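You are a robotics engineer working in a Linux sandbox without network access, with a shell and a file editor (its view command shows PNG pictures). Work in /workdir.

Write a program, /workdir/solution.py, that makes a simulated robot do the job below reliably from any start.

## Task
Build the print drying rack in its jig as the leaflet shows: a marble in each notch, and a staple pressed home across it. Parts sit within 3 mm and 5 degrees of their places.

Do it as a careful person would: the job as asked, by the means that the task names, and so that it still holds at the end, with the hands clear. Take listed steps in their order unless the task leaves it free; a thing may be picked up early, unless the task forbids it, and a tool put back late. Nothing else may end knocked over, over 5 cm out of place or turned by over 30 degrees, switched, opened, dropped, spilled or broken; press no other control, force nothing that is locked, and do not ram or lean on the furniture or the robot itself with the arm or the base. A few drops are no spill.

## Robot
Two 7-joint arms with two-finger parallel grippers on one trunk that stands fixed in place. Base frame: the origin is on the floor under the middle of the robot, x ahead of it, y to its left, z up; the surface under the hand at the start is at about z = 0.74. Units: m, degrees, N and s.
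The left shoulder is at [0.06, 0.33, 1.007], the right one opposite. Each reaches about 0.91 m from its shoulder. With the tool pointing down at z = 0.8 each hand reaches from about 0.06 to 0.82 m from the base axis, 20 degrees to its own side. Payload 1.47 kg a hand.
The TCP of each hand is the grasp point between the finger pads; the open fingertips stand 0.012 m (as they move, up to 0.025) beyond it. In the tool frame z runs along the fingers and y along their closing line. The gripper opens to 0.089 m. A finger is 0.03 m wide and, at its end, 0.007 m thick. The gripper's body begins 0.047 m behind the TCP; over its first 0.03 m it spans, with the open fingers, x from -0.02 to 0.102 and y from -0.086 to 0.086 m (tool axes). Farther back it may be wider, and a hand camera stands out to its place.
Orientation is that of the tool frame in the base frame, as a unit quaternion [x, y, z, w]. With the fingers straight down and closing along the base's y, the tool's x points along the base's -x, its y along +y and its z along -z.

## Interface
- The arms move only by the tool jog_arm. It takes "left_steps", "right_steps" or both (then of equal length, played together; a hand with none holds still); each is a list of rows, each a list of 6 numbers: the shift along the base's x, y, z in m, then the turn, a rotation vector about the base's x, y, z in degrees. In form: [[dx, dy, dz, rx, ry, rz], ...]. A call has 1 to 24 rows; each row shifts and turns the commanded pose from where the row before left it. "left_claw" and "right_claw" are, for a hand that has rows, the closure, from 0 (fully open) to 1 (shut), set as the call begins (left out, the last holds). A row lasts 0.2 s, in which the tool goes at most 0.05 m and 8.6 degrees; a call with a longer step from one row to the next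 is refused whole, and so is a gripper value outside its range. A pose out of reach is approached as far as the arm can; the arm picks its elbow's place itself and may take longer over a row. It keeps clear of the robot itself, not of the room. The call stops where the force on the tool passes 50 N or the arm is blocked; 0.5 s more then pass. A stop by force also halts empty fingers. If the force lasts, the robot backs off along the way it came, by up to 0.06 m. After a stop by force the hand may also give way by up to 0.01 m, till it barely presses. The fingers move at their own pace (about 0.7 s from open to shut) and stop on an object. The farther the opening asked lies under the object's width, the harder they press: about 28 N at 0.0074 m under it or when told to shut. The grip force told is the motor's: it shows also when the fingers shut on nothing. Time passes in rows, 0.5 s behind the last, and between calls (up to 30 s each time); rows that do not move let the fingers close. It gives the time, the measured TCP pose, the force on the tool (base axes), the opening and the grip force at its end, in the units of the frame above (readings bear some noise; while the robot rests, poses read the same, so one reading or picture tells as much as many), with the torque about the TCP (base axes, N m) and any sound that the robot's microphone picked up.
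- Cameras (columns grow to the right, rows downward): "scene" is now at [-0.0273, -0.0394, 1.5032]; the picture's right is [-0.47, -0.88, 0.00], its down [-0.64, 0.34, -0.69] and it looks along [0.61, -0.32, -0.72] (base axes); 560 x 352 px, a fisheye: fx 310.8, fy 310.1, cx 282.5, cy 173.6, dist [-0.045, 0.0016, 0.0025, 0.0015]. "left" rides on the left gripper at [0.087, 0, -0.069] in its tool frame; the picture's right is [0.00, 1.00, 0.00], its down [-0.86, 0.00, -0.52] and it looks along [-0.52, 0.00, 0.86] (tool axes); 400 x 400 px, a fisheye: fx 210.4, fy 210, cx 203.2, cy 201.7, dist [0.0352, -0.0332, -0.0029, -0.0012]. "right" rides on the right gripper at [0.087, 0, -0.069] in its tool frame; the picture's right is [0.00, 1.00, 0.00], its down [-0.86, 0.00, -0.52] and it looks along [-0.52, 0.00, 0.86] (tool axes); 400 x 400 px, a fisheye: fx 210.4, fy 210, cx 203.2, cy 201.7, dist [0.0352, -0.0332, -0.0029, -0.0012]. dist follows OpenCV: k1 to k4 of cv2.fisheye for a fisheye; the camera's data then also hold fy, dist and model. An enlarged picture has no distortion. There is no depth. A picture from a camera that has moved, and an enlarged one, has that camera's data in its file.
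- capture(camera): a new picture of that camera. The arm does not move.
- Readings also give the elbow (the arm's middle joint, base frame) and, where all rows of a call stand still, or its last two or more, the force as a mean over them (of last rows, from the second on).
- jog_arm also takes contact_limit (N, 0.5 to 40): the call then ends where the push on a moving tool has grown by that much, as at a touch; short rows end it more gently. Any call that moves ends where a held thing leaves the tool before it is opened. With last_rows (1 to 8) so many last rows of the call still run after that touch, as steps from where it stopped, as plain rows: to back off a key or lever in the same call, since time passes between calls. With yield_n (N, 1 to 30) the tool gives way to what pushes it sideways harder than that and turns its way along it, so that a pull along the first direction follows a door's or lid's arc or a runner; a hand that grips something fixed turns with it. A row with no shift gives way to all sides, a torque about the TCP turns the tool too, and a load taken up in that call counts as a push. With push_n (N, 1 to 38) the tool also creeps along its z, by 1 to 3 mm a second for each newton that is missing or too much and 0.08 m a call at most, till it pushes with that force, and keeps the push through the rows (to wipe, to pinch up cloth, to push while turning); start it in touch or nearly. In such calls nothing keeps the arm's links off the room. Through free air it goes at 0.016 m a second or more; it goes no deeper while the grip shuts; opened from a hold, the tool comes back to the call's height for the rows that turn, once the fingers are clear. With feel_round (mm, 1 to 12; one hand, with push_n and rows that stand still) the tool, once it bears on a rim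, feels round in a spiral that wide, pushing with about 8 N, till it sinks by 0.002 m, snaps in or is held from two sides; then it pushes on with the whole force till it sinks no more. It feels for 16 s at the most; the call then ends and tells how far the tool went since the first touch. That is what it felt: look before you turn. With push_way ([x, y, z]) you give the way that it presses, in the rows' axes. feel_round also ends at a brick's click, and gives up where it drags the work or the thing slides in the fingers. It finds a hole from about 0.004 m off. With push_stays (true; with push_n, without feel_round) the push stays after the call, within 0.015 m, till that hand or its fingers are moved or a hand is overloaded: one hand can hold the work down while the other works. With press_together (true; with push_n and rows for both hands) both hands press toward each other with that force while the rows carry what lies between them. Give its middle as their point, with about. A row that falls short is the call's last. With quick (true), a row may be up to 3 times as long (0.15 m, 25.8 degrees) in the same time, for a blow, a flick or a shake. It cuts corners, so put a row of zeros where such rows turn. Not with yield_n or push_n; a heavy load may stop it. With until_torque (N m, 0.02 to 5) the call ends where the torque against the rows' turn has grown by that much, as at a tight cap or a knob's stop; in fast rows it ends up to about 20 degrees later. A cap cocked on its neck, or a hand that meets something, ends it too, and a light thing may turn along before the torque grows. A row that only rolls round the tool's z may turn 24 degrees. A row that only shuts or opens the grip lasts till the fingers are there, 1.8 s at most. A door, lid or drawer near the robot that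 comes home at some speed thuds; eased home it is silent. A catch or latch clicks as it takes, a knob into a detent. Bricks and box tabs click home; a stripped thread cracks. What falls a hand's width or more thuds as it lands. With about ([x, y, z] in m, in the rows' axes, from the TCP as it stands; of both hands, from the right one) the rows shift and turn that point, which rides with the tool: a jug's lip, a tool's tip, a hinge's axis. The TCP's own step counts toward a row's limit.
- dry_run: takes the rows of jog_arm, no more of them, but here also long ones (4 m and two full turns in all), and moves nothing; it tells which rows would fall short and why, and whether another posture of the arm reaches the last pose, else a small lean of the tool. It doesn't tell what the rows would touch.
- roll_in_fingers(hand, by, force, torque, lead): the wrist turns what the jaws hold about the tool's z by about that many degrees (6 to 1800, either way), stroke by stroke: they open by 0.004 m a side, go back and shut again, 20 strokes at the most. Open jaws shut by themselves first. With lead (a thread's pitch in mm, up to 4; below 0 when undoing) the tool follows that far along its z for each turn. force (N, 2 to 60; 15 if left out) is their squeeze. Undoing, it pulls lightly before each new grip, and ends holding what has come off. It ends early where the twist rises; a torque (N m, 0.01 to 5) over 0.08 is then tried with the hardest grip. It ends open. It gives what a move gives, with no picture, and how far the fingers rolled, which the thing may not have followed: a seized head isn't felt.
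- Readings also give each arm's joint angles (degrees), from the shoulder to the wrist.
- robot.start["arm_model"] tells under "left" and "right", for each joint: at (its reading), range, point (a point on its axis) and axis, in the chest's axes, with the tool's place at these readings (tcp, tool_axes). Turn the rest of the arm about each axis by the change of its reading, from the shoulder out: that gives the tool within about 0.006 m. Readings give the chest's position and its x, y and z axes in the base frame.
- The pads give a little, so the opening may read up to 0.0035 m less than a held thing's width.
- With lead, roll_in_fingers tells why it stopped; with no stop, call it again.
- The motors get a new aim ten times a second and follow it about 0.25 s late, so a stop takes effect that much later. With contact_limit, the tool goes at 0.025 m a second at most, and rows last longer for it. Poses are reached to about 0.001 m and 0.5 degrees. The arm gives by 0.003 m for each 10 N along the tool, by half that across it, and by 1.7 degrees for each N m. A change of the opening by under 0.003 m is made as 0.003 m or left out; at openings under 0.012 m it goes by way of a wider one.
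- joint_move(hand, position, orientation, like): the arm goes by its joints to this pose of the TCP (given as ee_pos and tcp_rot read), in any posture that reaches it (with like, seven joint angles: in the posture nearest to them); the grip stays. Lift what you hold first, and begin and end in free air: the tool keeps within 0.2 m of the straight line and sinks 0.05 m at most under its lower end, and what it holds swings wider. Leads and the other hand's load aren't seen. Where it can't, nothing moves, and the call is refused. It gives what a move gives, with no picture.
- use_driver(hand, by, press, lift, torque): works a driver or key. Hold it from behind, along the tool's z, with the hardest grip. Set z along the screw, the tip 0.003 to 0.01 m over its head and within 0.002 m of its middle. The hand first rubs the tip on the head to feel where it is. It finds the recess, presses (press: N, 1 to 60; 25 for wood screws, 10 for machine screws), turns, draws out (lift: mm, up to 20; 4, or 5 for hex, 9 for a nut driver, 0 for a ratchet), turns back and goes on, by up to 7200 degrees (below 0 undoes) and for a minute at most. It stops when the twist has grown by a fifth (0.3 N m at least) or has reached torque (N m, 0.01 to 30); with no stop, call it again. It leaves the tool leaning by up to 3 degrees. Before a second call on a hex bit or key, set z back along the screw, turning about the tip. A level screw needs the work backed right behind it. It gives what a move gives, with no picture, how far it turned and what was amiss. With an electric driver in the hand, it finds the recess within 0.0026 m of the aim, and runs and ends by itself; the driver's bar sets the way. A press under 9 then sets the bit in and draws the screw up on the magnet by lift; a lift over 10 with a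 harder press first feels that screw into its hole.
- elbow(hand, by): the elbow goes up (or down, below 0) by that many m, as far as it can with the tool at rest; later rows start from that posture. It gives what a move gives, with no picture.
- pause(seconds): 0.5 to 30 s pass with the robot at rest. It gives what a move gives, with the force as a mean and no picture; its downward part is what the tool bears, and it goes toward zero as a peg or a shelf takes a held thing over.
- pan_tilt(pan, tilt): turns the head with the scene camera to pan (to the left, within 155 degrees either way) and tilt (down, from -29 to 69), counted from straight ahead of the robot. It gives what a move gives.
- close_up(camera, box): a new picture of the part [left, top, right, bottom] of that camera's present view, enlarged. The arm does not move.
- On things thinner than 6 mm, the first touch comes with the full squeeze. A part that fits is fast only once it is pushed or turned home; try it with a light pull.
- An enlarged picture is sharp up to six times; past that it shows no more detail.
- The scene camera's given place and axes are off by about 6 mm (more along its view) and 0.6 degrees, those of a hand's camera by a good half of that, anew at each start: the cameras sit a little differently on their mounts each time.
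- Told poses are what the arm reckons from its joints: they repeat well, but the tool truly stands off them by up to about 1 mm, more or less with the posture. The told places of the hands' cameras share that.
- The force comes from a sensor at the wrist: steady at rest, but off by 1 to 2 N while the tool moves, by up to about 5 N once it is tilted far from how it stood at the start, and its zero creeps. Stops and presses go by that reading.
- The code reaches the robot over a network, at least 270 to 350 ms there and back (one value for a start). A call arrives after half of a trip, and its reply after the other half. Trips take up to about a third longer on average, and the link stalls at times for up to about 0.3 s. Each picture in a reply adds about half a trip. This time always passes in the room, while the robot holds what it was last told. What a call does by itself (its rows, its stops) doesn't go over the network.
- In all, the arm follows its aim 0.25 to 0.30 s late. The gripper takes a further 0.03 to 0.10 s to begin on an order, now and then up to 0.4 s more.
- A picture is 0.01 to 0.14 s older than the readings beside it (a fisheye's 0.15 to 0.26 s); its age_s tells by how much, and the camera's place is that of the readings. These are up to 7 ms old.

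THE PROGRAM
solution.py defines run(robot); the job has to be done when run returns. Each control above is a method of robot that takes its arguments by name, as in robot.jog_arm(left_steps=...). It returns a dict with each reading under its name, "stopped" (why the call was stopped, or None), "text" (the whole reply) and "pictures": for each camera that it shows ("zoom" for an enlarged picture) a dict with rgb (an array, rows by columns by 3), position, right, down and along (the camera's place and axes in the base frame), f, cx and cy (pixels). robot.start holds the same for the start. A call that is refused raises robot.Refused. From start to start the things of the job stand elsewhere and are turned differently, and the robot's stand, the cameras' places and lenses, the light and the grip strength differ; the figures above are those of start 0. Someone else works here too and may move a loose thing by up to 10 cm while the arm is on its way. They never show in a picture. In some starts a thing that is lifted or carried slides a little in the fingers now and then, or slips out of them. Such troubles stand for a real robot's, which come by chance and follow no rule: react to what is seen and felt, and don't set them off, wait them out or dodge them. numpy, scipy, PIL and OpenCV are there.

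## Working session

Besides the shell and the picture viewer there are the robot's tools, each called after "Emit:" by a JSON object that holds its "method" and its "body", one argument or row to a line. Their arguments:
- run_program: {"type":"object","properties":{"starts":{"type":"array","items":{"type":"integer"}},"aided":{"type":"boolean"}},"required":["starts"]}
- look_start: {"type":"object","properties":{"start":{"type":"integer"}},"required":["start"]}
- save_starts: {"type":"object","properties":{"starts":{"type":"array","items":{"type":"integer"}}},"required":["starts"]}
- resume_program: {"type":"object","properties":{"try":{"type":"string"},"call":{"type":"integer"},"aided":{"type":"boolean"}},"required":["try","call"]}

Start 0 reads:
t: 0.0
left_ee_pos: [0.4448, 0.127, 1.0209]
left_tcp_rot: [0.0, 1.0, 0.0, 0.0]
left_wrist_force: [0.0, 0.0, 0.0]
left_wrist_torque: [0.0, 0.0, 0.0]
left_width: 0.0887
left_grip_force: 0.0
left_joint angles: [52.1, -9.0, -22.7, 116.9, -3.6, 71.4, -149.2]
left_elbow: [0.0769, 0.341, 1.304]
right_ee_pos: [0.4513, -0.364, 0.9979]
right_tcp_rot: [0.0, 1.0, 0.0, 0.0]
right_wrist_force: [0.0, 0.0, 0.0]
right_wrist_torque: [0.0, 0.0, 0.0]
right_width: 0.0887
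right_grip_force: 0.0
right_joint angles: [-56.5, -23.4, 45.0, 127.6, 17.3, 70.2, 160.0]
right_elbow: [0.0459, -0.2409, 1.2911]
chest position: [-0.0, 0.0001, 1.007]
chest axes: [[1.0, 0.0, 0.0], [0.0, 1.0, 0.0], [0.0, 0.0, 1.0]]
head pan, tilt: [-27.9, 46.1]
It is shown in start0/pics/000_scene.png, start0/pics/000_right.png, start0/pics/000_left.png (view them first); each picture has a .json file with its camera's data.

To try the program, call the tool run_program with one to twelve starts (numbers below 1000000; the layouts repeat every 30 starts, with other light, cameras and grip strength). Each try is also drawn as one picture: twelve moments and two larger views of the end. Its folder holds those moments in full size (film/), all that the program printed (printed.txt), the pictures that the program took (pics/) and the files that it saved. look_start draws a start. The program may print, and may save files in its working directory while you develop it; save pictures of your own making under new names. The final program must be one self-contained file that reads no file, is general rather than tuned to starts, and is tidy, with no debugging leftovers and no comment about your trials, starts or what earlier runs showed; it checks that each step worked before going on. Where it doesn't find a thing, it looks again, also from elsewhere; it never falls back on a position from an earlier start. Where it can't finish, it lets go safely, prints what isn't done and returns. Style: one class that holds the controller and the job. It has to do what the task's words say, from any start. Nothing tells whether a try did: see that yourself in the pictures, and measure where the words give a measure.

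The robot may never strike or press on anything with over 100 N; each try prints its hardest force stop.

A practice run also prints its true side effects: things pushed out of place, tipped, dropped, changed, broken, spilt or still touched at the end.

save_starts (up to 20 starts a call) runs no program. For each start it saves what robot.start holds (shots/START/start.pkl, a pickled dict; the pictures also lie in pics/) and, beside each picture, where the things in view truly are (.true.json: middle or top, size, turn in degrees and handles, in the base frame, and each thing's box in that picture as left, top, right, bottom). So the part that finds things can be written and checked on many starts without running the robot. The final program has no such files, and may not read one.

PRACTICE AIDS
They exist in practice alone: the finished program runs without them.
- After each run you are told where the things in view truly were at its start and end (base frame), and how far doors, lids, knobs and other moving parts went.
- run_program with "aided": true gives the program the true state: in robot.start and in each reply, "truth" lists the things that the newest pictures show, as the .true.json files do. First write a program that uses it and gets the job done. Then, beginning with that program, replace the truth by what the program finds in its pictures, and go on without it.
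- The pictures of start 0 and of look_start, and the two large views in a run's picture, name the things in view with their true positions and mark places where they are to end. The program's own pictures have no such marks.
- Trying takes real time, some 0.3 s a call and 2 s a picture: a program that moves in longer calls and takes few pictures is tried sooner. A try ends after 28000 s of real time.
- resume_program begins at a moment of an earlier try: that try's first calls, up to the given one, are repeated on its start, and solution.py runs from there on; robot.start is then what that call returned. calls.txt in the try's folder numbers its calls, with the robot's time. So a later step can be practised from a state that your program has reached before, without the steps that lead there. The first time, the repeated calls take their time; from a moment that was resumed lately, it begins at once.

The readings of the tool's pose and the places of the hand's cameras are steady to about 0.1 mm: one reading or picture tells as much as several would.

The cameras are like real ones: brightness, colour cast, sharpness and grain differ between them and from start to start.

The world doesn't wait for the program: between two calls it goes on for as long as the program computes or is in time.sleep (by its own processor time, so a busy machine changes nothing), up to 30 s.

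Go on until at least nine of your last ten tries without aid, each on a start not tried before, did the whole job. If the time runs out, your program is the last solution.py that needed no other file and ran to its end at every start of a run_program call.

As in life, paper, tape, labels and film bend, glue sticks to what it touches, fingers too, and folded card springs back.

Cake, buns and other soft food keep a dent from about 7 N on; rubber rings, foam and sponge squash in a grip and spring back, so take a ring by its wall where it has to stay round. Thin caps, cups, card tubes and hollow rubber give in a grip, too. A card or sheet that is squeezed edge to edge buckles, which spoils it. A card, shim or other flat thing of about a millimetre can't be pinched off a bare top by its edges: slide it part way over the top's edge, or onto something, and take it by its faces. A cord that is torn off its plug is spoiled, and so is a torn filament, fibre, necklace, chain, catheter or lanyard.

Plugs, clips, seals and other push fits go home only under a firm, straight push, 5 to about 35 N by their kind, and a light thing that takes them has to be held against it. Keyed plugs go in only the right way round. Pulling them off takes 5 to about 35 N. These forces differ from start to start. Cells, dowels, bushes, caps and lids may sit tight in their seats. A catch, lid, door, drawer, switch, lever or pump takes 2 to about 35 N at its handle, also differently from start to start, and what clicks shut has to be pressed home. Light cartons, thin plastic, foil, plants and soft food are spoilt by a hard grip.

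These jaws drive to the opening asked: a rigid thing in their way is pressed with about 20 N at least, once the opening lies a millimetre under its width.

```bash
cd /workdir; ls -laR . | head -50; for f in start0/pics/*.json; do echo $f; cat $f; echo; done; nproc; free -g; python3 -c "import cv2, scipy, numpy; print(cv2.__version__, scipy.__version__, numpy.__version__)"
```

```text
.:
total 16
drwxr-xr-x  4 agent agent 4096 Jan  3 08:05 .
drwxr-xr-x 22 root  root  4096 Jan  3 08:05 ..
drwxr-xr-x  2 agent agent 4096 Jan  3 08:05 pics
drwxr-xr-x  3 agent agent 4096 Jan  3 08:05 start0

./pics:
total 8
drwxr-xr-x 2 agent agent 4096 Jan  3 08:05 .
drwxr-xr-x 4 agent agent 4096 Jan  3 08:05 ..

./start0:
total 12
drwxr-xr-x 3 agent agent 4096 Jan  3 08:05 .
drwxr-xr-x 4 agent agent 4096 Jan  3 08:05 ..
drwxr-xr-x 2 agent agent 4096 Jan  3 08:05 pics

./start0/pics:
total 772
drwxr-xr-x 2 agent agent   4096 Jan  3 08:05 .
drwxr-xr-x 3 agent agent   4096 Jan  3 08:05 ..
-rw-r--r-- 1 agent agent    272 Jan  1  1970 000_left.json
-rw-r--r-- 1 agent agent 263416 Jan  1  1970 000_left.png
-rw-r--r-- 1 agent agent    275 Jan  1  1970 000_right.json
-rw-r--r-- 1 agent agent 223517 Jan  1  1970 000_right.png
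-rw-r--r-- 1 agent agent    275 Jan  1  1970 000_scene.json
-rw-r--r-- 1 agent agent 276812 Jan  1  1970 000_scene.png
start0/pics/000_left.json
{"position": [0.3586, 0.1272, 1.0904], "right": [0.0017, 1.0, -0.0008], "down": [0.856, -0.001, 0.5171], "along": [0.5171, -0.0015, -0.856], "f": 210.4, "cx": 203.2, "cy": 201.7, "fy": 210.0, "dist": [0.0352, -0.0332, -0.0029, -0.0012], "model": "fisheye", "age_s": 0.211}
start0/pics/000_right.json
{"position": [0.3636, -0.3639, 1.0666], "right": [0.0004, 1.0, -0.0019], "down": [0.8557, 0.0006, 0.5174], "along": [0.5174, -0.0018, -0.8557], "f": 210.4, "cx": 203.2, "cy": 201.7, "fy": 210.0, "dist": [0.0352, -0.0332, -0.0029, -0.0012], "model": "fisheye", "age_s": 0.251}
start0/pics/000_scene.json
{"position": [-0.0273, -0.0394, 1.5032], "right": [-0.4672, -0.8841, 0.0], "down": [-0.6374, 0.3368, -0.693], "along": [0.6127, -0.3238, -0.7209], "f": 310.8, "cx": 282.5, "cy": 173.6, "fy": 310.1, "dist": [-0.045, 0.0016, 0.0025, 0.0015], "model": "fisheye", "age_s": 0.183}
2
               total        used        free      shared  buff/cache   available
Mem:               3           0           3           0           0           3
Swap:              0           0           0
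4.12.0 1.16.1 2.3.5
```

View /workdir/start0/pics/000_scene.png

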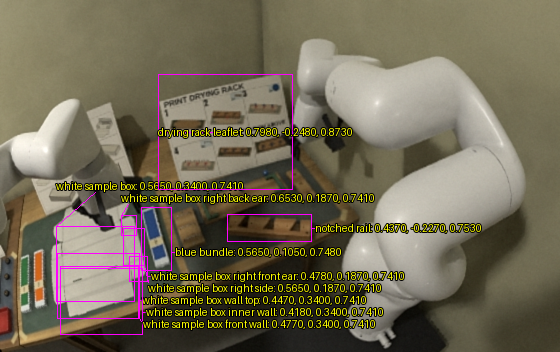

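View /workdir/start0/pics/000_right.png

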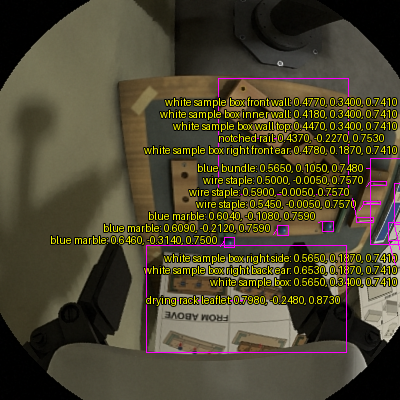

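View /workdir/start0/pics/000_left.png

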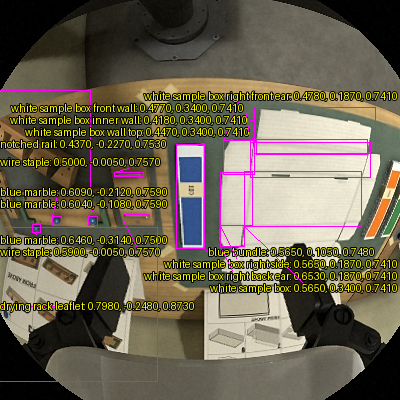

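Emit:
{"method": "save_starts", "body": {
  "starts": [0,1,2,3,4,5,6,7,8,9,10,11,12,13,14,15,16,17,18,19]
}}

```text
shots/0: start.pkl, pics/000_scene.true.json, pics/000_right.true.json, pics/000_left.true.json
shots/1: start.pkl, pics/000_scene.true.json, pics/000_right.true.json, pics/000_left.true.json
shots/2: start.pkl, pics/000_scene.true.json, pics/000_right.true.json, pics/000_left.true.json
shots/3: start.pkl, pics/000_scene.true.json, pics/000_right.true.json, pics/000_left.true.json
shots/4: start.pkl, pics/000_scene.true.json, pics/000_right.true.json, pics/000_left.true.json
shots/5: start.pkl, pics/000_scene.true.json, pics/000_right.true.json, pics/000_left.true.json
shots/6: start.pkl, pics/000_scene.true.json, pics/000_right.true.json, pics/000_left.true.json
shots/7: start.pkl, pics/000_scene.true.json, pics/000_right.true.json, pics/000_left.true.json
shots/8: start.pkl, pics/000_scene.true.json, pics/000_right.true.json, pics/000_left.true.json
shots/9: start.pkl, pics/000_scene.true.json, pics/000_right.true.json, pics/000_left.true.json
shots/10: start.pkl, pics/000_scene.true.json, pics/000_right.true.json, pics/000_left.true.json
shots/11: start.pkl, pics/000_scene.true.json, pics/000_right.true.json, pics/000_left.true.json
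shots/12: start.pkl, pics/000_scene.true.json, pics/000_right.true.json, pics/000_left.true.json
shots/13: start.pkl, pics/000_scene.true.json, pics/000_right.true.json, pics/000_left.true.json
shots/14: start.pkl, pics/000_scene.true.json, pics/000_right.true.json, pics/000_left.true.json
shots/15: start.pkl, pics/000_scene.true.json, pics/000_right.true.json, pics/000_left.true.json
shots/16: start.pkl, pics/000_scene.true.json, pics/000_right.true.json, pics/000_left.true.json
shots/17: start.pkl, pics/000_scene.true.json, pics/000_right.true.json, pics/000_left.true.json
shots/18: start.pkl, pics/000_scene.true.json, pics/000_right.true.json, pics/000_left.true.json
shots/19: start.pkl, pics/000_scene.true.json, pics/000_right.true.json, pics/000_left.true.json
```

Emit:
{"method": "save_starts", "body": {
  "starts": [20,21,22,23,24,25,26,27,28,29]
}}

```text
shots/20: start.pkl, pics/000_scene.true.json, pics/000_right.true.json, pics/000_left.true.json
shots/21: start.pkl, pics/000_scene.true.json, pics/000_right.true.json, pics/000_left.true.json
shots/22: start.pkl, pics/000_scene.true.json, pics/000_right.true.json, pics/000_left.true.json
shots/23: start.pkl, pics/000_scene.true.json, pics/000_right.true.json, pics/000_left.true.json
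shots/24: start.pkl, pics/000_scene.true.json, pics/000_right.true.json, pics/000_left.true.json
shots/25: start.pkl, pics/000_scene.true.json, pics/000_right.true.json, pics/000_left.true.json
shots/26: start.pkl, pics/000_scene.true.json, pics/000_right.true.json, pics/000_left.true.json
shots/27: start.pkl, pics/000_scene.true.json, pics/000_right.true.json, pics/000_left.true.json
shots/28: start.pkl, pics/000_scene.true.json, pics/000_right.true.json, pics/000_left.true.json
shots/29: start.pkl, pics/000_scene.true.json, pics/000_right.true.json, pics/000_left.true.json
```

```bash
cd /workdir; ls -R shots/0; cat shots/0/pics/000_right.true.json; echo; python3 -c "
import pickle
s=pickle.load(open('shots/0/start.pkl','rb'))
for k,v in s.items():
    if k=='pictures':
        for c,p in v.items(): print(c,{a:(b.shape if hasattr(b,'shape') else b) for a,b in p.items()})
    else: print(k,v)
"
```

```text
shots/0:
pics
start.pkl

shots/0/pics:
000_left.json
000_left.png
000_left.true.json
000_right.json
000_right.png
000_right.true.json
000_scene.json
000_scene.png
000_scene.true.json
{"time_s": 0.0, "things": [{"name": "notched rail", "centre": [0.437, -0.227, 0.753], "size": [0.24, 0.056, 0.026], "yaw": 58.0, "tilt": 0, "foot_top_z": [0.74, 0.766], "box": [218, 78, 348, 194]}, {"name": "blue marble", "centre": [0.646, -0.314, 0.75], "size": [0.02, 0.02, 0.02], "yaw": -158.0, "tilt": 0, "foot_top_z": [0.74, 0.76], "box": [224, 237, 234, 247]}, {"name": "blue marble", "centre": [0.604, -0.108, 0.759], "size": [0.02, 0.02, 0.02], "yaw": -129.0, "tilt": 143, "foot_top_z": [0.742, 0.775], "box": [322, 221, 333, 231]}, {"name": "blue marble", "centre": [0.609, -0.212, 0.759], "size": [0.02, 0.02, 0.02], "yaw": 47.0, "tilt": 0, "foot_top_z": [0.749, 0.769], "box": [277, 225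, 288, 235]}, {"name": "wire staple", "centre": [0.5, -0.005, 0.757], "size": [0.051, 0.003, 0.021], "yaw": -90.0, "tilt": 0, "foot_top_z": [0.746, 0.767], "box": [370, 181, 386, 185]}, {"name": "wire staple", "centre": [0.545, -0.005, 0.757], "size": [0.051, 0.003, 0.021], "yaw": -90.0, "tilt": 0, "foot_top_z": [0.746, 0.767], "box": [363, 201, 380, 204]}, {"name": "wire staple", "centre": [0.59, -0.005, 0.757], "size": [0.051, 0.003, 0.021], "yaw": -90.0, "tilt": 0, "foot_top_z": [0.746, 0.767], "box": [356, 217, 373, 222]}, {"name": "white sample box right front ear", "centre": [0.478, 0.187, 0.741], "handles": [[0.455, 0.191, 0.741]], "moves": "turns", "axis": [0.0, 1.0, 0.0], "pivot": [0.507, 0.186, 0.741], "now": -0.0, "shut_open": [90.0, 0.0], "box": [408, 162, 425, 187]}, {"name": "blue bundle", "centre": [0.565, 0.105, 0.748], "size": [0.222, 0.044, 0.016], "yaw": 0.0, "tilt": 0, "foot_top_z": [0.74, 0.756], "box": [370, 158, 413, 244]}, {"name": "white sample box right side", "centre": [0.565, 0.187, 0.741], "moves": "turns", "axis": [-1.0, 0.0, 0.0], "pivot": [0.565, 0.214, 0.741], "now": 0.0, "shut_open": [90.0, 0.0], "box": [394, 183, 418, 224]}, {"name": "white sample box wall top", "centre": [0.447, 0.34, 0.741], "moves": "turns", "axis": [0.0, 1.0, 0.0], "pivot": [0.451, 0.34, 0.741], "now": -0.0, "shut_open": [90.0, 0.0], "box": [423, 165, 436, 172]}, {"name": "white sample box inner wall", "centre": [0.418, 0.34, 0.741], "handles": [[0.4, 0.34, 0.741]], "moves": "turns", "axis": [0.0, 1.0, 0.0], "pivot": [0.444, 0.34, 0.741], "now": -0.0, "shut_open": [90.0, 0.0], "box": [421, 144, 436, 169]}, {"name": "white sample box front wall", "centre": [0.477, 0.34, 0.741], "moves": "turns", "axis": [0.0, 1.0, 0.0], "pivot": [0.504, 0.34, 0.741], "now": -0.0, "shut_open":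 [90.0, 0.0], "box": [417, 165, 437, 188]}, {"name": "white sample box right back ear", "centre": [0.653, 0.187, 0.741], "handles": [[0.676, 0.191, 0.741]], "moves": "turns", "axis": [0.0, -1.0, 0.0], "pivot": [0.624, 0.186, 0.741], "now": 0.0, "shut_open": [90.0, 0.0], "box": [388, 222, 403, 240]}, {"name": "white sample box", "centre": [0.565, 0.34, 0.741], "size": [0.253, 0.123, 0.003], "yaw": -90.0, "tilt": 0, "foot_top_z": [0.74, 0.743], "box": [404, 183, 437, 224]}, {"name": "drying rack leaflet", "centre": [0.798, -0.248, 0.873], "size": [0.42, 0.193, 0.265], "yaw": -96.0, "tilt": 0, "foot_top_z": [0.74, 1.005], "box": [146, 245, 346, 352]}]}
stopped None
text t: 0.0
left_ee_pos: [0.4448, 0.127, 1.0209]
left_tcp_rot: [0.0, 1.0, 0.0, 0.0]
left_wrist_force: [0.0, 0.0, 0.0]
left_wrist_torque: [0.0, 0.0, 0.0]
left_width: 0.0887
left_grip_force: 0.0
left_joint angles: [52.1, -9.0, -22.7, 116.9, -3.6, 71.4, -149.2]
left_elbow: [0.0769, 0.341, 1.304]
right_ee_pos: [0.4513, -0.364, 0.9979]
right_tcp_rot: [0.0, 1.0, 0.0, 0.0]
right_wrist_force: [0.0, 0.0, 0.0]
right_wrist_torque: [0.0, 0.0, 0.0]
right_width: 0.0887
right_grip_force: 0.0
right_joint angles: [-56.5, -23.4, 45.0, 127.6, 17.3, 70.2, 160.0]
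right_elbow: [0.0459, -0.2409, 1.2911]
chest position: [-0.0, 0.0001, 1.007]
chest axes: [[1.0, 0.0, 0.0], [0.0, 1.0, 0.0], [0.0, 0.0, 1.0]]
head pan, tilt: [-27.9, 46.1]
t 0.0
left_ee_pos [0.4448, 0.127, 1.0209]
left_tcp_rot [0.0, 1.0, 0.0, 0.0]
left_wrist_force [0.0, 0.0, 0.0]
left_wrist_torque [0.0, 0.0, 0.0]
left_width 0.0887
left_grip_force 0.0
left_joint angles [52.1, -9.0, -22.7, 116.9, -3.6, 71.4, -149.2]
left_elbow [0.0769, 0.341, 1.304]
right_ee_pos [0.4513, -0.364, 0.9979]
right_tcp_rot [0.0, 1.0, 0.0, 0.0]
right_wrist_force [0.0, 0.0, 0.0]
right_wrist_torque [0.0, 0.0, 0.0]
right_width 0.0887
right_grip_force 0.0
right_joint angles [-56.5, -23.4, 45.0, 127.6, 17.3, 70.2, 160.0]
right_elbow [0.0459, -0.2409, 1.2911]
chest position [-0.0, 0.0001, 1.007]
chest axes [[1.0, 0.0, 0.0], [0.0, 1.0, 0.0], [0.0, 0.0, 1.0]]
head pan, tilt [-27.9, 46.1]
scene {'position': (3,), 'right': (3,), 'down': (3,), 'along': (3,), 'f': 310.8, 'cx': 282.5, 'cy': 173.6, 'fy': 310.1, 'dist': (4,), 'model': 'fisheye', 'age_s': 0.183, 'rgb': (352, 560, 3)}
right {'position': (3,), 'right': (3,), 'down': (3,), 'along': (3,), 'f': 210.4, 'cx': 203.2, 'cy': 201.7, 'fy': 210.0, 'dist': (4,), 'model': 'fisheye', 'age_s': 0.251, 'rgb': (400, 400, 3)}
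left {'position': (3,), 'right': (3,), 'down': (3,), 'along': (3,), 'f': 210.4, 'cx': 203.2, 'cy': 201.7, 'fy': 210.0, 'dist': (4,), 'model': 'fisheye', 'age_s': 0.211, 'rgb': (400, 400, 3)}
arm_model {'left': {'at': [52.1, -8.95, -22.68, 116.94, -3.64, 71.41, -149.19], 'range': [[-175.0, 175.0], [-116.0, 118.0], [-175.0, 175.0], [-3.0, 181.0], [-175.0, 175.0], [-95.0, 178.0], [-175.0, 175.0]], 'point': [[0.06, 0.33, 0.0], [0.06, 0.33, 0.0], [0.032, 0.366, 0.2894], [0.0774, 0.3407, 0.297], [0.3798, 0.1659, 0.2608], [0.3798, 0.1659, 0.2608], [0.445, 0.127, 0.1638]], 'axis': [[0.0, 0.0, -1.0], [0.7891, 0.6143, 0.0], [0.0956, -0.1228, -0.9878], [0.4941, 0.8673, -0.06], [-0.8137, 0.4857, 0.3195], [0.5126, 0.8586, 0.0001], [0.0005, -0.0005, 1.0]], 'slides': [False, False, False, False, False, False, False], 'tcp': [0.4449, 0.127, 0.014], 'tool_axes': [[-1.0, 0.0004, 0.0005], [0.0004, 1.0, 0.0005], [-0.0005, 0.0005, -1.0]]}, 'right': {'at': [-56.48, -23.36, 45.01, 127.62, 17.3, 70.23, 160.02], 'range': [[-175.0, 175.0], [-116.0, 118.0], [-175.0, 175.0], [-3.0, 181.0], [-175.0, 175.0], [-95.0, 178.0], [-175.0, 175.0]], 'point': [[0.06, -0.33, 0.0], [0.06, -0.33, 0.0], [-0.0042, -0.2331, 0.269], [0.0456, -0.241, 0.2837], [0.38, -0.3378, 0.2375], [0.38, -0.3378, 0.2375], [0.4514, -0.3638, 0.1405]], 'axis': [[0.0, 0.0, 1.0], [0.8337, 0.5522, 0.0], [-0.219, 0.3306, 0.918], [0.2309, 0.9317, -0.2805], [0.8846, -0.3211, -0.3383], [0.341, 0.9401, -0.0007], [-0.0002, -0.0007, -1.0]], 'slides': [False, False, False, False, False, False, False], 'tcp': [0.4514, -0.3639, -0.0093], 'tool_axes': [[-1.0, -0.0008, 0.0002], [-0.0008, 1.0, -0.0007], [-0.0002, -0.0007, -1.0]]}}
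```

```bash
cd /workdir; python3 -c "
import json,glob,pickle
for i in range(30):
    d={}
    for f in glob.glob(f'shots/{i}/pics/*.true.json'):
        j=json.load(open(f))
        th=j if isinstance(j,list) else j.get('things',j)
        for t in th:
            if any(w in t['name'] for w in ['marble','staple','rail','jig','leaflet']): d[t['name']+str(t.get('middle',t.get('top')))]=t
    s=pickle.load(open(f'shots/{i}/start.pkl','rb'))
    print(i, s['left_ee_pos'], s['right_ee_pos'], s['head pan, tilt'], s['chest position'])
    for k in sorted(d): print('   ',{a:b for a,b in d[k].items() if a!='box'})
" | head -150
```

```text
0 [0.4448, 0.127, 1.0209] [0.4513, -0.364, 0.9979] [-27.9, 46.1] [-0.0, 0.0001, 1.007]
    {'name': 'blue marble', 'centre': [0.609, -0.212, 0.759], 'size': [0.02, 0.02, 0.02], 'yaw': 47.0, 'tilt': 0, 'foot_top_z': [0.749, 0.769]}
    {'name': 'drying rack leaflet', 'centre': [0.798, -0.248, 0.873], 'size': [0.42, 0.193, 0.265], 'yaw': -96.0, 'tilt': 0, 'foot_top_z': [0.74, 1.005]}
    {'name': 'notched rail', 'centre': [0.437, -0.227, 0.753], 'size': [0.24, 0.056, 0.026], 'yaw': 58.0, 'tilt': 0, 'foot_top_z': [0.74, 0.766]}
    {'name': 'wire staple', 'centre': [0.59, -0.005, 0.757], 'size': [0.051, 0.003, 0.021], 'yaw': -90.0, 'tilt': 0, 'foot_top_z': [0.746, 0.767]}
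1 [0.3895, 0.0388, 1.0898] [0.3622, -0.4276, 1.0903] [-12.7, 54.0] [0.0001, 0.0001, 1.007]
    {'name': 'blue marble', 'centre': [0.629, -0.496, 0.75], 'size': [0.02, 0.02, 0.02], 'yaw': -125.0, 'tilt': 0, 'foot_top_z': [0.74, 0.76]}
    {'name': 'notched rail', 'centre': [0.442, -0.258, 0.753], 'size': [0.24, 0.056, 0.026], 'yaw': -114.0, 'tilt': 0, 'foot_top_z': [0.74, 0.766]}
2 [0.4578, 0.0691, 1.0193] [0.3765, -0.27, 1.0755] [-38.5, 41.1] [-0.0001, -0.0001, 1.0069]
    {'name': 'blue marble', 'centre': [0.607, -0.472, 0.75], 'size': [0.02, 0.02, 0.02], 'yaw': 112.0, 'tilt': 0, 'foot_top_z': [0.74, 0.76]}
    {'name': 'notched rail', 'centre': [0.506, -0.19, 0.753], 'size': [0.24, 0.056, 0.026], 'yaw': -94.0, 'tilt': 0, 'foot_top_z': [0.74, 0.766]}
    {'name': 'wire staple', 'centre': [0.6, -0.005, 0.757], 'size': [0.051, 0.003, 0.021], 'yaw': -90.0, 'tilt': 0, 'foot_top_z': [0.746, 0.767]}
3 [0.3899, 0.0334, 1.0908] [0.4753, -0.3493, 1.0399] [-12.5, 51.1] [-0.0001, 0.0001, 1.0069]
    {'name': 'blue marble', 'centre': [0.671, -0.273, 0.75], 'size': [0.02, 0.02, 0.02], 'yaw': 39.0, 'tilt': 0, 'foot_top_z': [0.74, 0.76]}
    {'name': 'notched rail', 'centre': [0.44, -0.233, 0.753], 'size': [0.24, 0.056, 0.026], 'yaw': -87.0, 'tilt': 0, 'foot_top_z': [0.74, 0.766]}
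    {'name': 'wire staple', 'centre': [0.59, -0.005, 0.757], 'size': [0.051, 0.003, 0.021], 'yaw': -90.0, 'tilt': 0, 'foot_top_z': [0.746, 0.767]}
4 [0.4626, 0.0107, 1.0169] [0.4145, -0.4305, 1.0906] [-28.4, 53.1] [0.0, 0.0, 1.0071]
    {'name': 'blue marble', 'centre': [0.572, -0.24, 0.759], 'size': [0.02, 0.02, 0.02], 'yaw': -35.0, 'tilt': 0, 'foot_top_z': [0.749, 0.769]}
    {'name': 'notched rail', 'centre': [0.471, -0.261, 0.753], 'size': [0.24, 0.056, 0.026], 'yaw': -95.0, 'tilt': 0, 'foot_top_z': [0.74, 0.766]}
    {'name': 'wire staple', 'centre': [0.545, -0.055, 0.757], 'size': [0.051, 0.003, 0.021], 'yaw': -90.0, 'tilt': 0, 'foot_top_z': [0.746, 0.767]}
5 [0.4623, 0.0149, 1.005] [0.408, -0.3322, 1.0357] [-39.0, 62.2] [-0.0, -0.0001, 1.007]
    {'name': 'blue marble', 'centre': [0.542, -0.228, 0.759], 'size': [0.02, 0.02, 0.02], 'yaw': 57.0, 'tilt': 0, 'foot_top_z': [0.749, 0.769]}
    {'name': 'drying rack leaflet', 'centre': [0.77, -0.191, 0.873], 'size': [0.42, 0.193, 0.265], 'yaw': -90.0, 'tilt': 0, 'foot_top_z': [0.74, 1.005]}
    {'name': 'notched rail', 'centre': [0.442, -0.213, 0.753], 'size': [0.24, 0.056, 0.026], 'yaw': 90.0, 'tilt': 0, 'foot_top_z': [0.74, 0.766]}
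    {'name': 'wire staple', 'centre': [0.54, -0.005, 0.757], 'size': [0.051, 0.003, 0.021], 'yaw': -90.0, 'tilt': 0, 'foot_top_z': [0.746, 0.767]}
6 [0.3891, 0.0433, 1.071] [0.3296, -0.3249, 1.044] [-39.3, 67.9] [0.0002, 0.0001, 1.007]
    {'name': 'blue marble', 'centre': [0.612, -0.343, 0.75], 'size': [0.02, 0.02, 0.02], 'yaw': -144.0, 'tilt': 0, 'foot_top_z': [0.74, 0.76]}
    {'name': 'notched rail', 'centre': [0.379, -0.35, 0.753], 'size': [0.24, 0.056, 0.026], 'yaw': -109.0, 'tilt': 0, 'foot_top_z': [0.74, 0.766]}
    {'name': 'wire staple', 'centre': [0.54, -0.005, 0.757], 'size': [0.051, 0.003, 0.021], 'yaw': -90.0, 'tilt': 0, 'foot_top_z': [0.746, 0.767]}
7 [0.3903, 0.0352, 1.0899] [0.3724, -0.3827, 1.0834] [-33.3, 54.3] [0.0001, -0.0001, 1.0069]
    {'name': 'blue marble', 'centre': [0.571, -0.436, 0.75], 'size': [0.02, 0.02, 0.02], 'yaw': -164.0, 'tilt': 0, 'foot_top_z': [0.74, 0.76]}
    {'name': 'notched rail', 'centre': [0.474, -0.308, 0.753], 'size': [0.24, 0.056, 0.026], 'yaw': 87.0, 'tilt': 0, 'foot_top_z': [0.74, 0.766]}
    {'name': 'wire staple', 'centre': [0.55, -0.105, 0.757], 'size': [0.051, 0.003, 0.021], 'yaw': -90.0, 'tilt': 0, 'foot_top_z': [0.746, 0.767]}
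8 [0.4913, -0.0279, 1.0583] [0.3745, -0.4102, 1.0244] [-17.2, 44.6] [-0.0, 0.0001, 1.0069]
    {'name': 'blue marble', 'centre': [0.445, -0.298, 0.75], 'size': [0.02, 0.02, 0.02], 'yaw': -134.0, 'tilt': 0, 'foot_top_z': [0.74, 0.76]}
    {'name': 'notched rail', 'centre': [0.516, -0.27, 0.753], 'size': [0.24, 0.056, 0.026], 'yaw': -91.0, 'tilt': 0, 'foot_top_z': [0.74, 0.766]}
    {'name': 'wire staple', 'centre': [0.64, -0.055, 0.757], 'size': [0.051, 0.003, 0.021], 'yaw': -90.0, 'tilt': 0, 'foot_top_z': [0.746, 0.767]}
9 [0.3839, 0.0759, 1.0843] [0.3933, -0.3562, 1.0909] [8.9, 61.4] [0.0, -0.0001, 1.0069]
    {'name': 'blue marble', 'centre': [0.557, -0.403, 0.764], 'size': [0.02, 0.02, 0.02], 'yaw': 142.0, 'tilt': 0, 'foot_top_z': [0.754, 0.774]}
    {'name': 'notched rail', 'centre': [0.475, -0.229, 0.753], 'size': [0.24, 0.056, 0.026], 'yaw': -97.0, 'tilt': 0, 'foot_top_z': [0.74, 0.766]}
10 [0.46, 0.0478, 1.02] [0.4199, -0.3662, 1.0597] [-24.0, 57.7] [-0.0001, -0.0, 1.0071]
    {'name': 'blue marble', 'centre': [0.508, -0.424, 0.75], 'size': [0.02, 0.02, 0.02], 'yaw': -156.0, 'tilt': 0, 'foot_top_z': [0.74, 0.76]}
    {'name': 'drying rack leaflet', 'centre': [0.667, -0.215, 0.873], 'size': [0.42, 0.193, 0.265], 'yaw': -83.0, 'tilt': 0, 'foot_top_z': [0.74, 1.005]}
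    {'name': 'notched rail', 'centre': [0.318, -0.202, 0.753], 'size': [0.24, 0.056, 0.026], 'yaw': -77.0, 'tilt': 0, 'foot_top_z': [0.74, 0.766]}
    {'name': 'wire staple', 'centre': [0.44, -0.005, 0.757], 'size': [0.051, 0.003, 0.021], 'yaw': -90.0, 'tilt': 0, 'foot_top_z': [0.746, 0.767]}
11 [0.3788, 0.1011, 1.0781] [0.4224, -0.3267, 1.0433] [-30.2, 57.9] [-0.0, 0.0001, 1.007]
    {'name': 'blue marble', 'centre': [0.61, -0.214, 0.75], 'size': [0.02, 0.02, 0.02], 'yaw': -46.0, 'tilt': 0, 'foot_top_z': [0.74, 0.76]}
    {'name': 'notched rail', 'centre': [0.39, -0.239, 0.753], 'size': [0.24, 0.056, 0.026], 'yaw': -70.0, 'tilt': 0, 'foot_top_z': [0.74, 0.766]}
    {'name': 'wire staple', 'centre': [0.54, -0.005, 0.757], 'size': [0.051, 0.003, 0.021], 'yaw': -90.0, 'tilt': 0, 'foot_top_z': [0.746, 0.767]}
12 [0.4525, 0.0986, 1.0519] [0.3952, -0.3586, 1.0597] [-29.0, 68.8] [0.0001, 0.0, 1.007]
    {'name': 'blue marble', 'centre': [0.526, -0.383, 0.75], 'size': [0.02, 0.02, 0.02], 'yaw': -63.0, 'tilt': 0, 'foot_top_z': [0.74, 0.76]}
    {'name': 'drying rack leaflet', 'centre': [0.69, -0.24, 0.873], 'size': [0.42, 0.193, 0.265], 'yaw': -81.0, 'tilt': 0, 'foot_top_z': [0.74, 1.005]}
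    {'name': 'notched rail', 'centre': [0.312, -0.181, 0.753], 'size': [0.24, 0.056, 0.026], 'yaw': -100.0, 'tilt': 0, 'foot_top_z': [0.74, 0.766]}
    {'name': 'wire staple', 'centre': [0.44, -0.005, 0.757], 'size': [0.051, 0.003, 0.021], 'yaw': -90.0, 'tilt': 0, 'foot_top_z': [0.746, 0.767]}
13 [0.39, 0.0314, 1.0785] [0.4413, -0.3001, 1.0267] [-23.0, 53.9] [-0.0, 0.0001, 1.007]
    {'name': 'blue marble', 'centre': [0.517, -0.283, 0.759], 'size': [0.02, 0.02, 0.02], 'yaw': 128.0, 'tilt': 0, 'foot_top_z': [0.749, 0.769]}
    {'name': 'drying rack leaflet', 'centre': [0.768, -0.228, 0.873], 'size': [0.42, 0.193, 0.265], 'yaw': -94.0, 'tilt': 0, 'foot_top_z': [0.74, 1.005]}
    {'name': 'notched rail', 'centre': [0.366, -0.233, 0.753], 'size': [0.24, 0.056, 0.026], 'yaw': -89.0, 'tilt': 0, 'foot_top_z': [0.74, 0.766]}
    {'name': 'wire staple', 'centre': [0.54, -0.005, 0.757], 'size': [0.051, 0.003, 0.021], 'yaw': -90.0, 'tilt': 0, 'foot_top_z': [0.746, 0.767]}
14 [0.4594, 0.0548, 1.0141] [0.4195, -0.368, 1.0907] [-20.7, 49.7] [0.0001, 0.0001, 1.0069]
    {'name': 'blue marble', 'centre': [0.571, -0.454, 0.75], 'size': [0.02, 0.02, 0.02], 'yaw': 120.0, 'tilt': 0, 'foot_top_z': [0.74, 0.76]}
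    {'name': 'notched rail', 'centre': [0.544, -0.213, 0.753], 'size': [0.24, 0.056, 0.026], 'yaw': -93.0, 'tilt': 0, 'foot_top_z': [0.74, 0.766]}
    {'name': 'wire staple', 'centre': [0.595, -0.005, 0.757], 'size': [0.051, 0.003, 0.021], 'yaw': -90.0, 'tilt': 0, 'foot_top_z': [0.746, 0.767]}
15 [0.451, 0.104, 1.0361] [0.4602, -0.2936, 1.0301] [-21.5, 42.0] [-0.0, 0.0, 1.007]
    {'name': 'blue marble', 'centre': [0.713, -0.355, 0.75], 'size': [0.02, 0.02, 0.02], 'yaw': -40.0, 'tilt': 0, 'foot_top_z': [0.74, 0.76]}
    {'name': 'notched rail', 'centre': [0.489, -0.215, 0.753], 'size': [0.24, 0.056, 0.026], 'yaw': 93.0, 'tilt': 0, 'foot_top_z': [0.74, 0.766]}
16 [0.5496, 0.0084, 0.9974] [0.3733, -0.2746, 1.067] [-12.0, 58.1] [0.0001, -0.0001, 1.0071]
    {'name': 'blue marble', 'centre': [0.517, -0.362, 0.75], 'size': [0.02, 0.02, 0.02], 'yaw': -72.0, 'tilt': 0, 'foot_top_z': [0.74, 0.76]}
    {'name': 'drying rack leaflet', 'centre': [0.766, -0.18, 0.873], 'size': [0.42, 0.193, 0.265], 'yaw': -79.0, 'tilt': 0, 'foot_top_z': [0.74, 1.005]}
    {'name': 'notched rail', 'centre': [0.431, -0.186, 0.753], 'size': [0.24, 0.056, 0.026], 'yaw': -102.0, 'tilt': 0, 'foot_top_z': [0.74, 0.766]}
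    {'name': 'wire staple', 'centre': [0.54, -0.005, 0.757], 'size': [0.051, 0.003, 0.021], 'yaw': -90.0, 'tilt': 0, 'foot_top_z': [0.746, 0.767]}
17 [0.3904, 0.0315, 1.0904] [0.404, -0.3669, 1.0903] [-47.3, 42.9] [-0.0, -0.0001, 1.0072]
    {'name': 'blue marble', 'centre': [0.566, -0.289, 0.759], 'size': [0.02, 0.02, 0.02], 'yaw': 98.0, 'tilt': 0, 'foot_top_z': [0.749, 0.769]}
    {'name': 'notched rail', 'centre': [0.409, -0.301, 0.753], 'size': [0.24, 0.056, 0.026], 'yaw': 85.0, 'tilt': 0, 'foot_top_z': [0.74, 0.766]}
    {'name': 'wire staple', 'centre': [0.545, -0.055, 0.757], 'size': [0.051, 0.003, 0.021], 'yaw': -90.0, 'tilt': 0, 'foot_top_z': [0.746, 0.767]}
18 [0.3896, 0.0422, 1.0906] [0.4437, -0.3271, 1.0096] [6.3, 57.3] [0.0, 0.0001, 1.007]
    {'name': 'blue marble', 'centre': [0.461, -0.324, 0.75], 'size': [0.02, 0.02, 0.02], 'yaw': 22.0, 'tilt': 83, 'foot_top_z': [0.736, 0.764]}
    {'name': 'drying rack leaflet', 'centre': [0.783, -0.133, 0.873], 'size': [0.42, 0.193, 0.265], 'yaw': -101.0, 'tilt': 0, 'foot_top_z': [0.74, 1.005]}
    {'name': 'notched rail', 'centre': [0.438, -0.183, 0.753], 'size': [0.24, 0.056, 0.026], 'yaw': -80.0, 'tilt': 0, 'foot_top_z': [0.74, 0.766]}
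    {'name': 'wire staple', 'centre': [0.54, -0.005, 0.757], 'size': [0.051, 0.003, 0.021], 'yaw': -90.0, 'tilt': 0, 'foot_top_z': [0.746, 0.767]}
19 [0.4622, 0.0235, 1.014] [0.4479, -0.4585, 1.0229] [-32.6, 59.3] [-0.0, -0.0, 1.007]
    {'name': 'blue marble', 'centre': [0.568, -0.308, 0.759], 'size': [0.02, 0.02, 0.02], 'yaw': 180.0, 'tilt': 0, 'foot_top_z': [0.749, 0.769]}
    {'name': 'notched rail', 'centre': [0.431, -0.332, 0.753], 'size': [0.24, 0.056, 0.026], 'yaw': -94.0, 'tilt': 0, 'foot_top_z': [0.74, 0.766]}
    {'name': 'wire staple', 'centre': [0.59, -0.055, 0.757], 'size': [0.051, 0.003, 0.021], 'yaw': -90.0, 'tilt': 0, 'foot_top_z': [0.746, 0.767]}
20 [0.4582, 0.0664, 1.009] [0.4253, -0.3229, 1.0349] [-27.6, 35.9] [0.0, -0.0001, 1.0072]
    {'name': 'blue marble', 'centre': [0.697, -0.522, 0.75], 'size': [0.02, 0.02, 0.02], 'yaw': -47.0, 'tilt': 0, 'foot_top_z': [0.74, 0.76]}
    {'name': 'notched rail', 'centre': [0.547, -0.254, 0.753], 'size': [0.24, 0.056, 0.026], 'yaw': -90.0, 'tilt': 0, 'foot_top_z': [0.74, 0.766]}
    {'name': 'wire staple', 'centre': [0.595, -0.055, 0.757], 'size': [0.051, 0.003, 0.021], 'yaw': -90.0, 'tilt': 0, 'foot_top_z': [0.746, 0.767]}
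21 [0.3882, 0.0514, 1.0503] [0.4527, -0.3466, 1.0158] [-16.1, 55.4] [-0.0, 0.0001, 1.0071]
    {'name': 'blue marble', 'centre': [0.467, -0.303, 0.75], 'size': [0.02, 0.02, 0.02], 'yaw': -161.0, 'tilt': 0, 'foot_top_z': [0.74, 0.76]}
    {'name': 'drying rack leaflet', 'centre': [0.777, -0.2, 0.873], 'size': [0.42, 0.193, 0.265], 'yaw': -108.0, 'tilt': 0, 'foot_top_z': [0.74, 1.005]}
    {'name': 'notched rail', 'centre': [0.4, -0.248, 0.753], 'size': [0.24, 0.056, 0.026], 'yaw': 88.0, 'tilt': 0, 'foot_top_z': [0.74, 0.766]}
    {'name': 'wire staple', 'centre': [0.54, -0.005, 0.757], 'size': [0.051, 0.003, 0.021], 'yaw': -90.0, 'tilt': 0, 'foot_top_z': [0.746, 0.767]}
22 [0.4616, 0.0251, 0.9948] [0.4114, -0.3352, 1.0022] [-22.9, 54.6] [0.0, -0.0, 1.007]
    {'name': 'blue marble', 'centre': [0.558, -0.459, 0.764], 'size': [0.02, 0.02, 0.02], 'yaw': -112.0, 'tilt': 0, 'foot_top_z': [0.754, 0.774]}
    {'name': 'notched rail', 'centre': [0.408, -0.122, 0.753], 'size': [0.24, 0.056, 0.026], 'yaw': -88.0, 'tilt': 0, 'foot_top_z': [0.74, 0.766]}
    {'name': 'wire staple', 'centre': [0.545, -0.055, 0.757], 'size': [0.051, 0.003, 0.021], 'yaw': -90.0, 'tilt': 0, 'foot_top_z': [0.746, 0.767]}
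23 [0.4621, -0.0219, 1.0493] [0.459, -0.4214, 1.0406] [-40.5, 31.7] [0.0, 0.0002, 1.007]
    {'name': 'blue marble', 'centre': [0.384, -0.205, 0.75], 'size': [0.02, 0.02, 0.02], 'yaw': -174.0, 'tilt': 0, 'foot_top_z': [0.74, 0.76]}
    {'name': 'drying rack leaflet', 'centre': [0.818, -0.293, 0.873], 'size': [0.42, 0.193, 0.265], 'yaw': -82.0, 'tilt': 0, 'foot_top_z': [0.74, 1.005]}
    {'name': 'notched rail', 'centre': [0.489, -0.238, 0.753], 'size': [0.24, 0.056, 0.026], 'yaw': -95.0, 'tilt': 0, 'foot_top_z': [0.74, 0.766]}
    {'name': 'wire staple', 'centre': [0.59, -0.055, 0.757], 'size': [0.051, 0.003, 0.021], 'yaw': -90.0, 'tilt': 0, 'foot_top_z': [0.746, 0.767]}
24 [0.4488, 0.115, 1.0559] [0.5124, -0.3629, 0.9832] [3.5, 57.6] [0.0001, -0.0002, 1.0069]
    {'name': 'blue marble', 'centre': [0.604, -0.124, 0.75], 'size': [0.02, 0.02, 0.02], 'yaw': 10.0, 'tilt': 0, 'foot_top_z': [0.74, 0.76]}
    {'name': 'drying rack leaflet', 'centre': [0.842, -0.209, 0.873], 'size': [0.42, 0.193, 0.265], 'yaw': -91.0, 'tilt': 0, 'foot_top_z': [0.74, 1.005]}
    {'name': 'notched rail', 'centre': [0.514, -0.102, 0.753], 'size': [0.24, 0.056, 0.026], 'yaw': -96.0, 'tilt': 0, 'foot_top_z': [0.74, 0.766]}
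    {'name': 'wire staple', 'centre': [0.69, -0.005, 0.757], 'size': [0.051, 0.003, 0.021], 'yaw': -90.0, 'tilt': 0, 'foot_top_z': [0.746, 0.767]}
25 [0.4627, -0.0018, 1.0254] [0.4276, -0.4789, 1.0718] [6.8, 45.9] [0.0002, 0.0001, 1.0071]
    {'name': 'blue marble', 'centre': [0.61, -0.396, 0.75], 'size': [0.02, 0.02, 0.02], 'yaw': 156.0, 'tilt': 0, 'foot_top_z': [0.74, 0.76]}
    {'name': 'notched rail', 'centre': [0.385, -0.319, 0.753], 'size': [0.24, 0.056, 0.026], 'yaw': 90.0, 'tilt': 0, 'foot_top_z': [0.74, 0.766]}
    {'name': 'wire staple', 'centre': [0.54, -0.105, 0.757], 'size': [0.051, 0.003, 0.021], 'yaw': -90.0, 'tilt': 0, 'foot_top_z': [0.746, 0.767]}
26 [0.4578, 0.0651, 1.0132] [0.4508, -0.4091, 1.0906] [11.4, 60.3] [-0.0, -0.0, 1.0071]
    {'name': 'blue marble', 'centre': [0.523, -0.252, 0.75], 'size': [0.02, 0.02, 0.02], 'yaw': 119.0, 'tilt': 0, 'foot_top_z': [0.74, 0.76]}
    {'name': 'notched rail', 'centre': [0.429, -0.242, 0.753], 'size': [0.24, 0.056, 0.026], 'yaw': -90.0, 'tilt': 0, 'foot_top_z': [0.74, 0.766]}
    {'name': 'wire staple', 'centre': [0.59, -0.005, 0.757], 'size': [0.051, 0.003, 0.021], 'yaw': -90.0, 'tilt': 0, 'foot_top_z': [0.746, 0.767]}
27 [0.5377, 0.0209, 1.0085] [0.4394, -0.3515, 1.0181] [-28.6, 54.7] [0.0, -0.0002, 1.0071]
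    {'name': 'blue marble', 'centre': [0.494, -0.385, 0.75], 'size': [0.02, 0.02, 0.02], 'yaw': 17.0, 'tilt': 130, 'foot_top_z': [0.734, 0.766]}
    {'name': 'notched rail', 'centre': [0.458, -0.245, 0.753], 'size': [0.24, 0.056, 0.026], 'yaw': -84.0, 'tilt': 0, 'foot_top_z': [0.74, 0.766]}
    {'name': 'wire staple', 'centre': [0.545, -0.055, 0.757], 'size': [0.051, 0.003, 0.021], 'yaw': -90.0, 'tilt': 0, 'foot_top_z': [0.746, 0.767]}
28 [0.4594, 0.0554, 1.0221] [0.4347, -0.3489, 1.0807] [-48.1, 49.2] [-0.0, -0.0001, 1.007]
    {'name': 'blue marble', 'centre': [0.455, -0.431, 0.75], 'size': [0.02, 0.02, 0.02], 'yaw': 132.0, 'tilt': 0, 'foot_top_z': [0.74, 0.76]}
    {'name': 'notched rail', 'centre': [0.488, -0.186, 0.753], 'size': [0.24, 0.056, 0.026], 'yaw': -95.0, 'tilt': 0, 'foot_top_z': [0.74, 0.766]}
    {'name': 'wire staple', 'centre': [0.59, -0.005, 0.757], 'size': [0.051, 0.003, 0.021], 'yaw': -90.0, 'tilt': 0, 'foot_top_z': [0.746, 0.767]}
29 [0.4485, 0.115, 1.0396] [0.4355, -0.3091, 1.0556] [-13.7, 50.2] [0.0002, -0.0002, 1.0071]
    {'name': 'blue marble', 'centre': [0.698, -0.243, 0.75], 'size': [0.02, 0.02, 0.02], 'yaw': -154.0, 'tilt': 0, 'foot_top_z': [0.74, 0.76]}
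    {'name': 'notched rail', 'centre': [0.507, -0.22, 0.753], 'size': [0.24, 0.056, 0.026], 'yaw': 63.0, 'tilt': 0, 'foot_top_z': [0.74, 0.766]}
    {'name': 'wire staple', 'centre': [0.64, -0.005, 0.757], 'size': [0.051, 0.003, 0.021], 'yaw': -90.0, 'tilt': 0, 'foot_top_z': [0.746, 0.767]}
```

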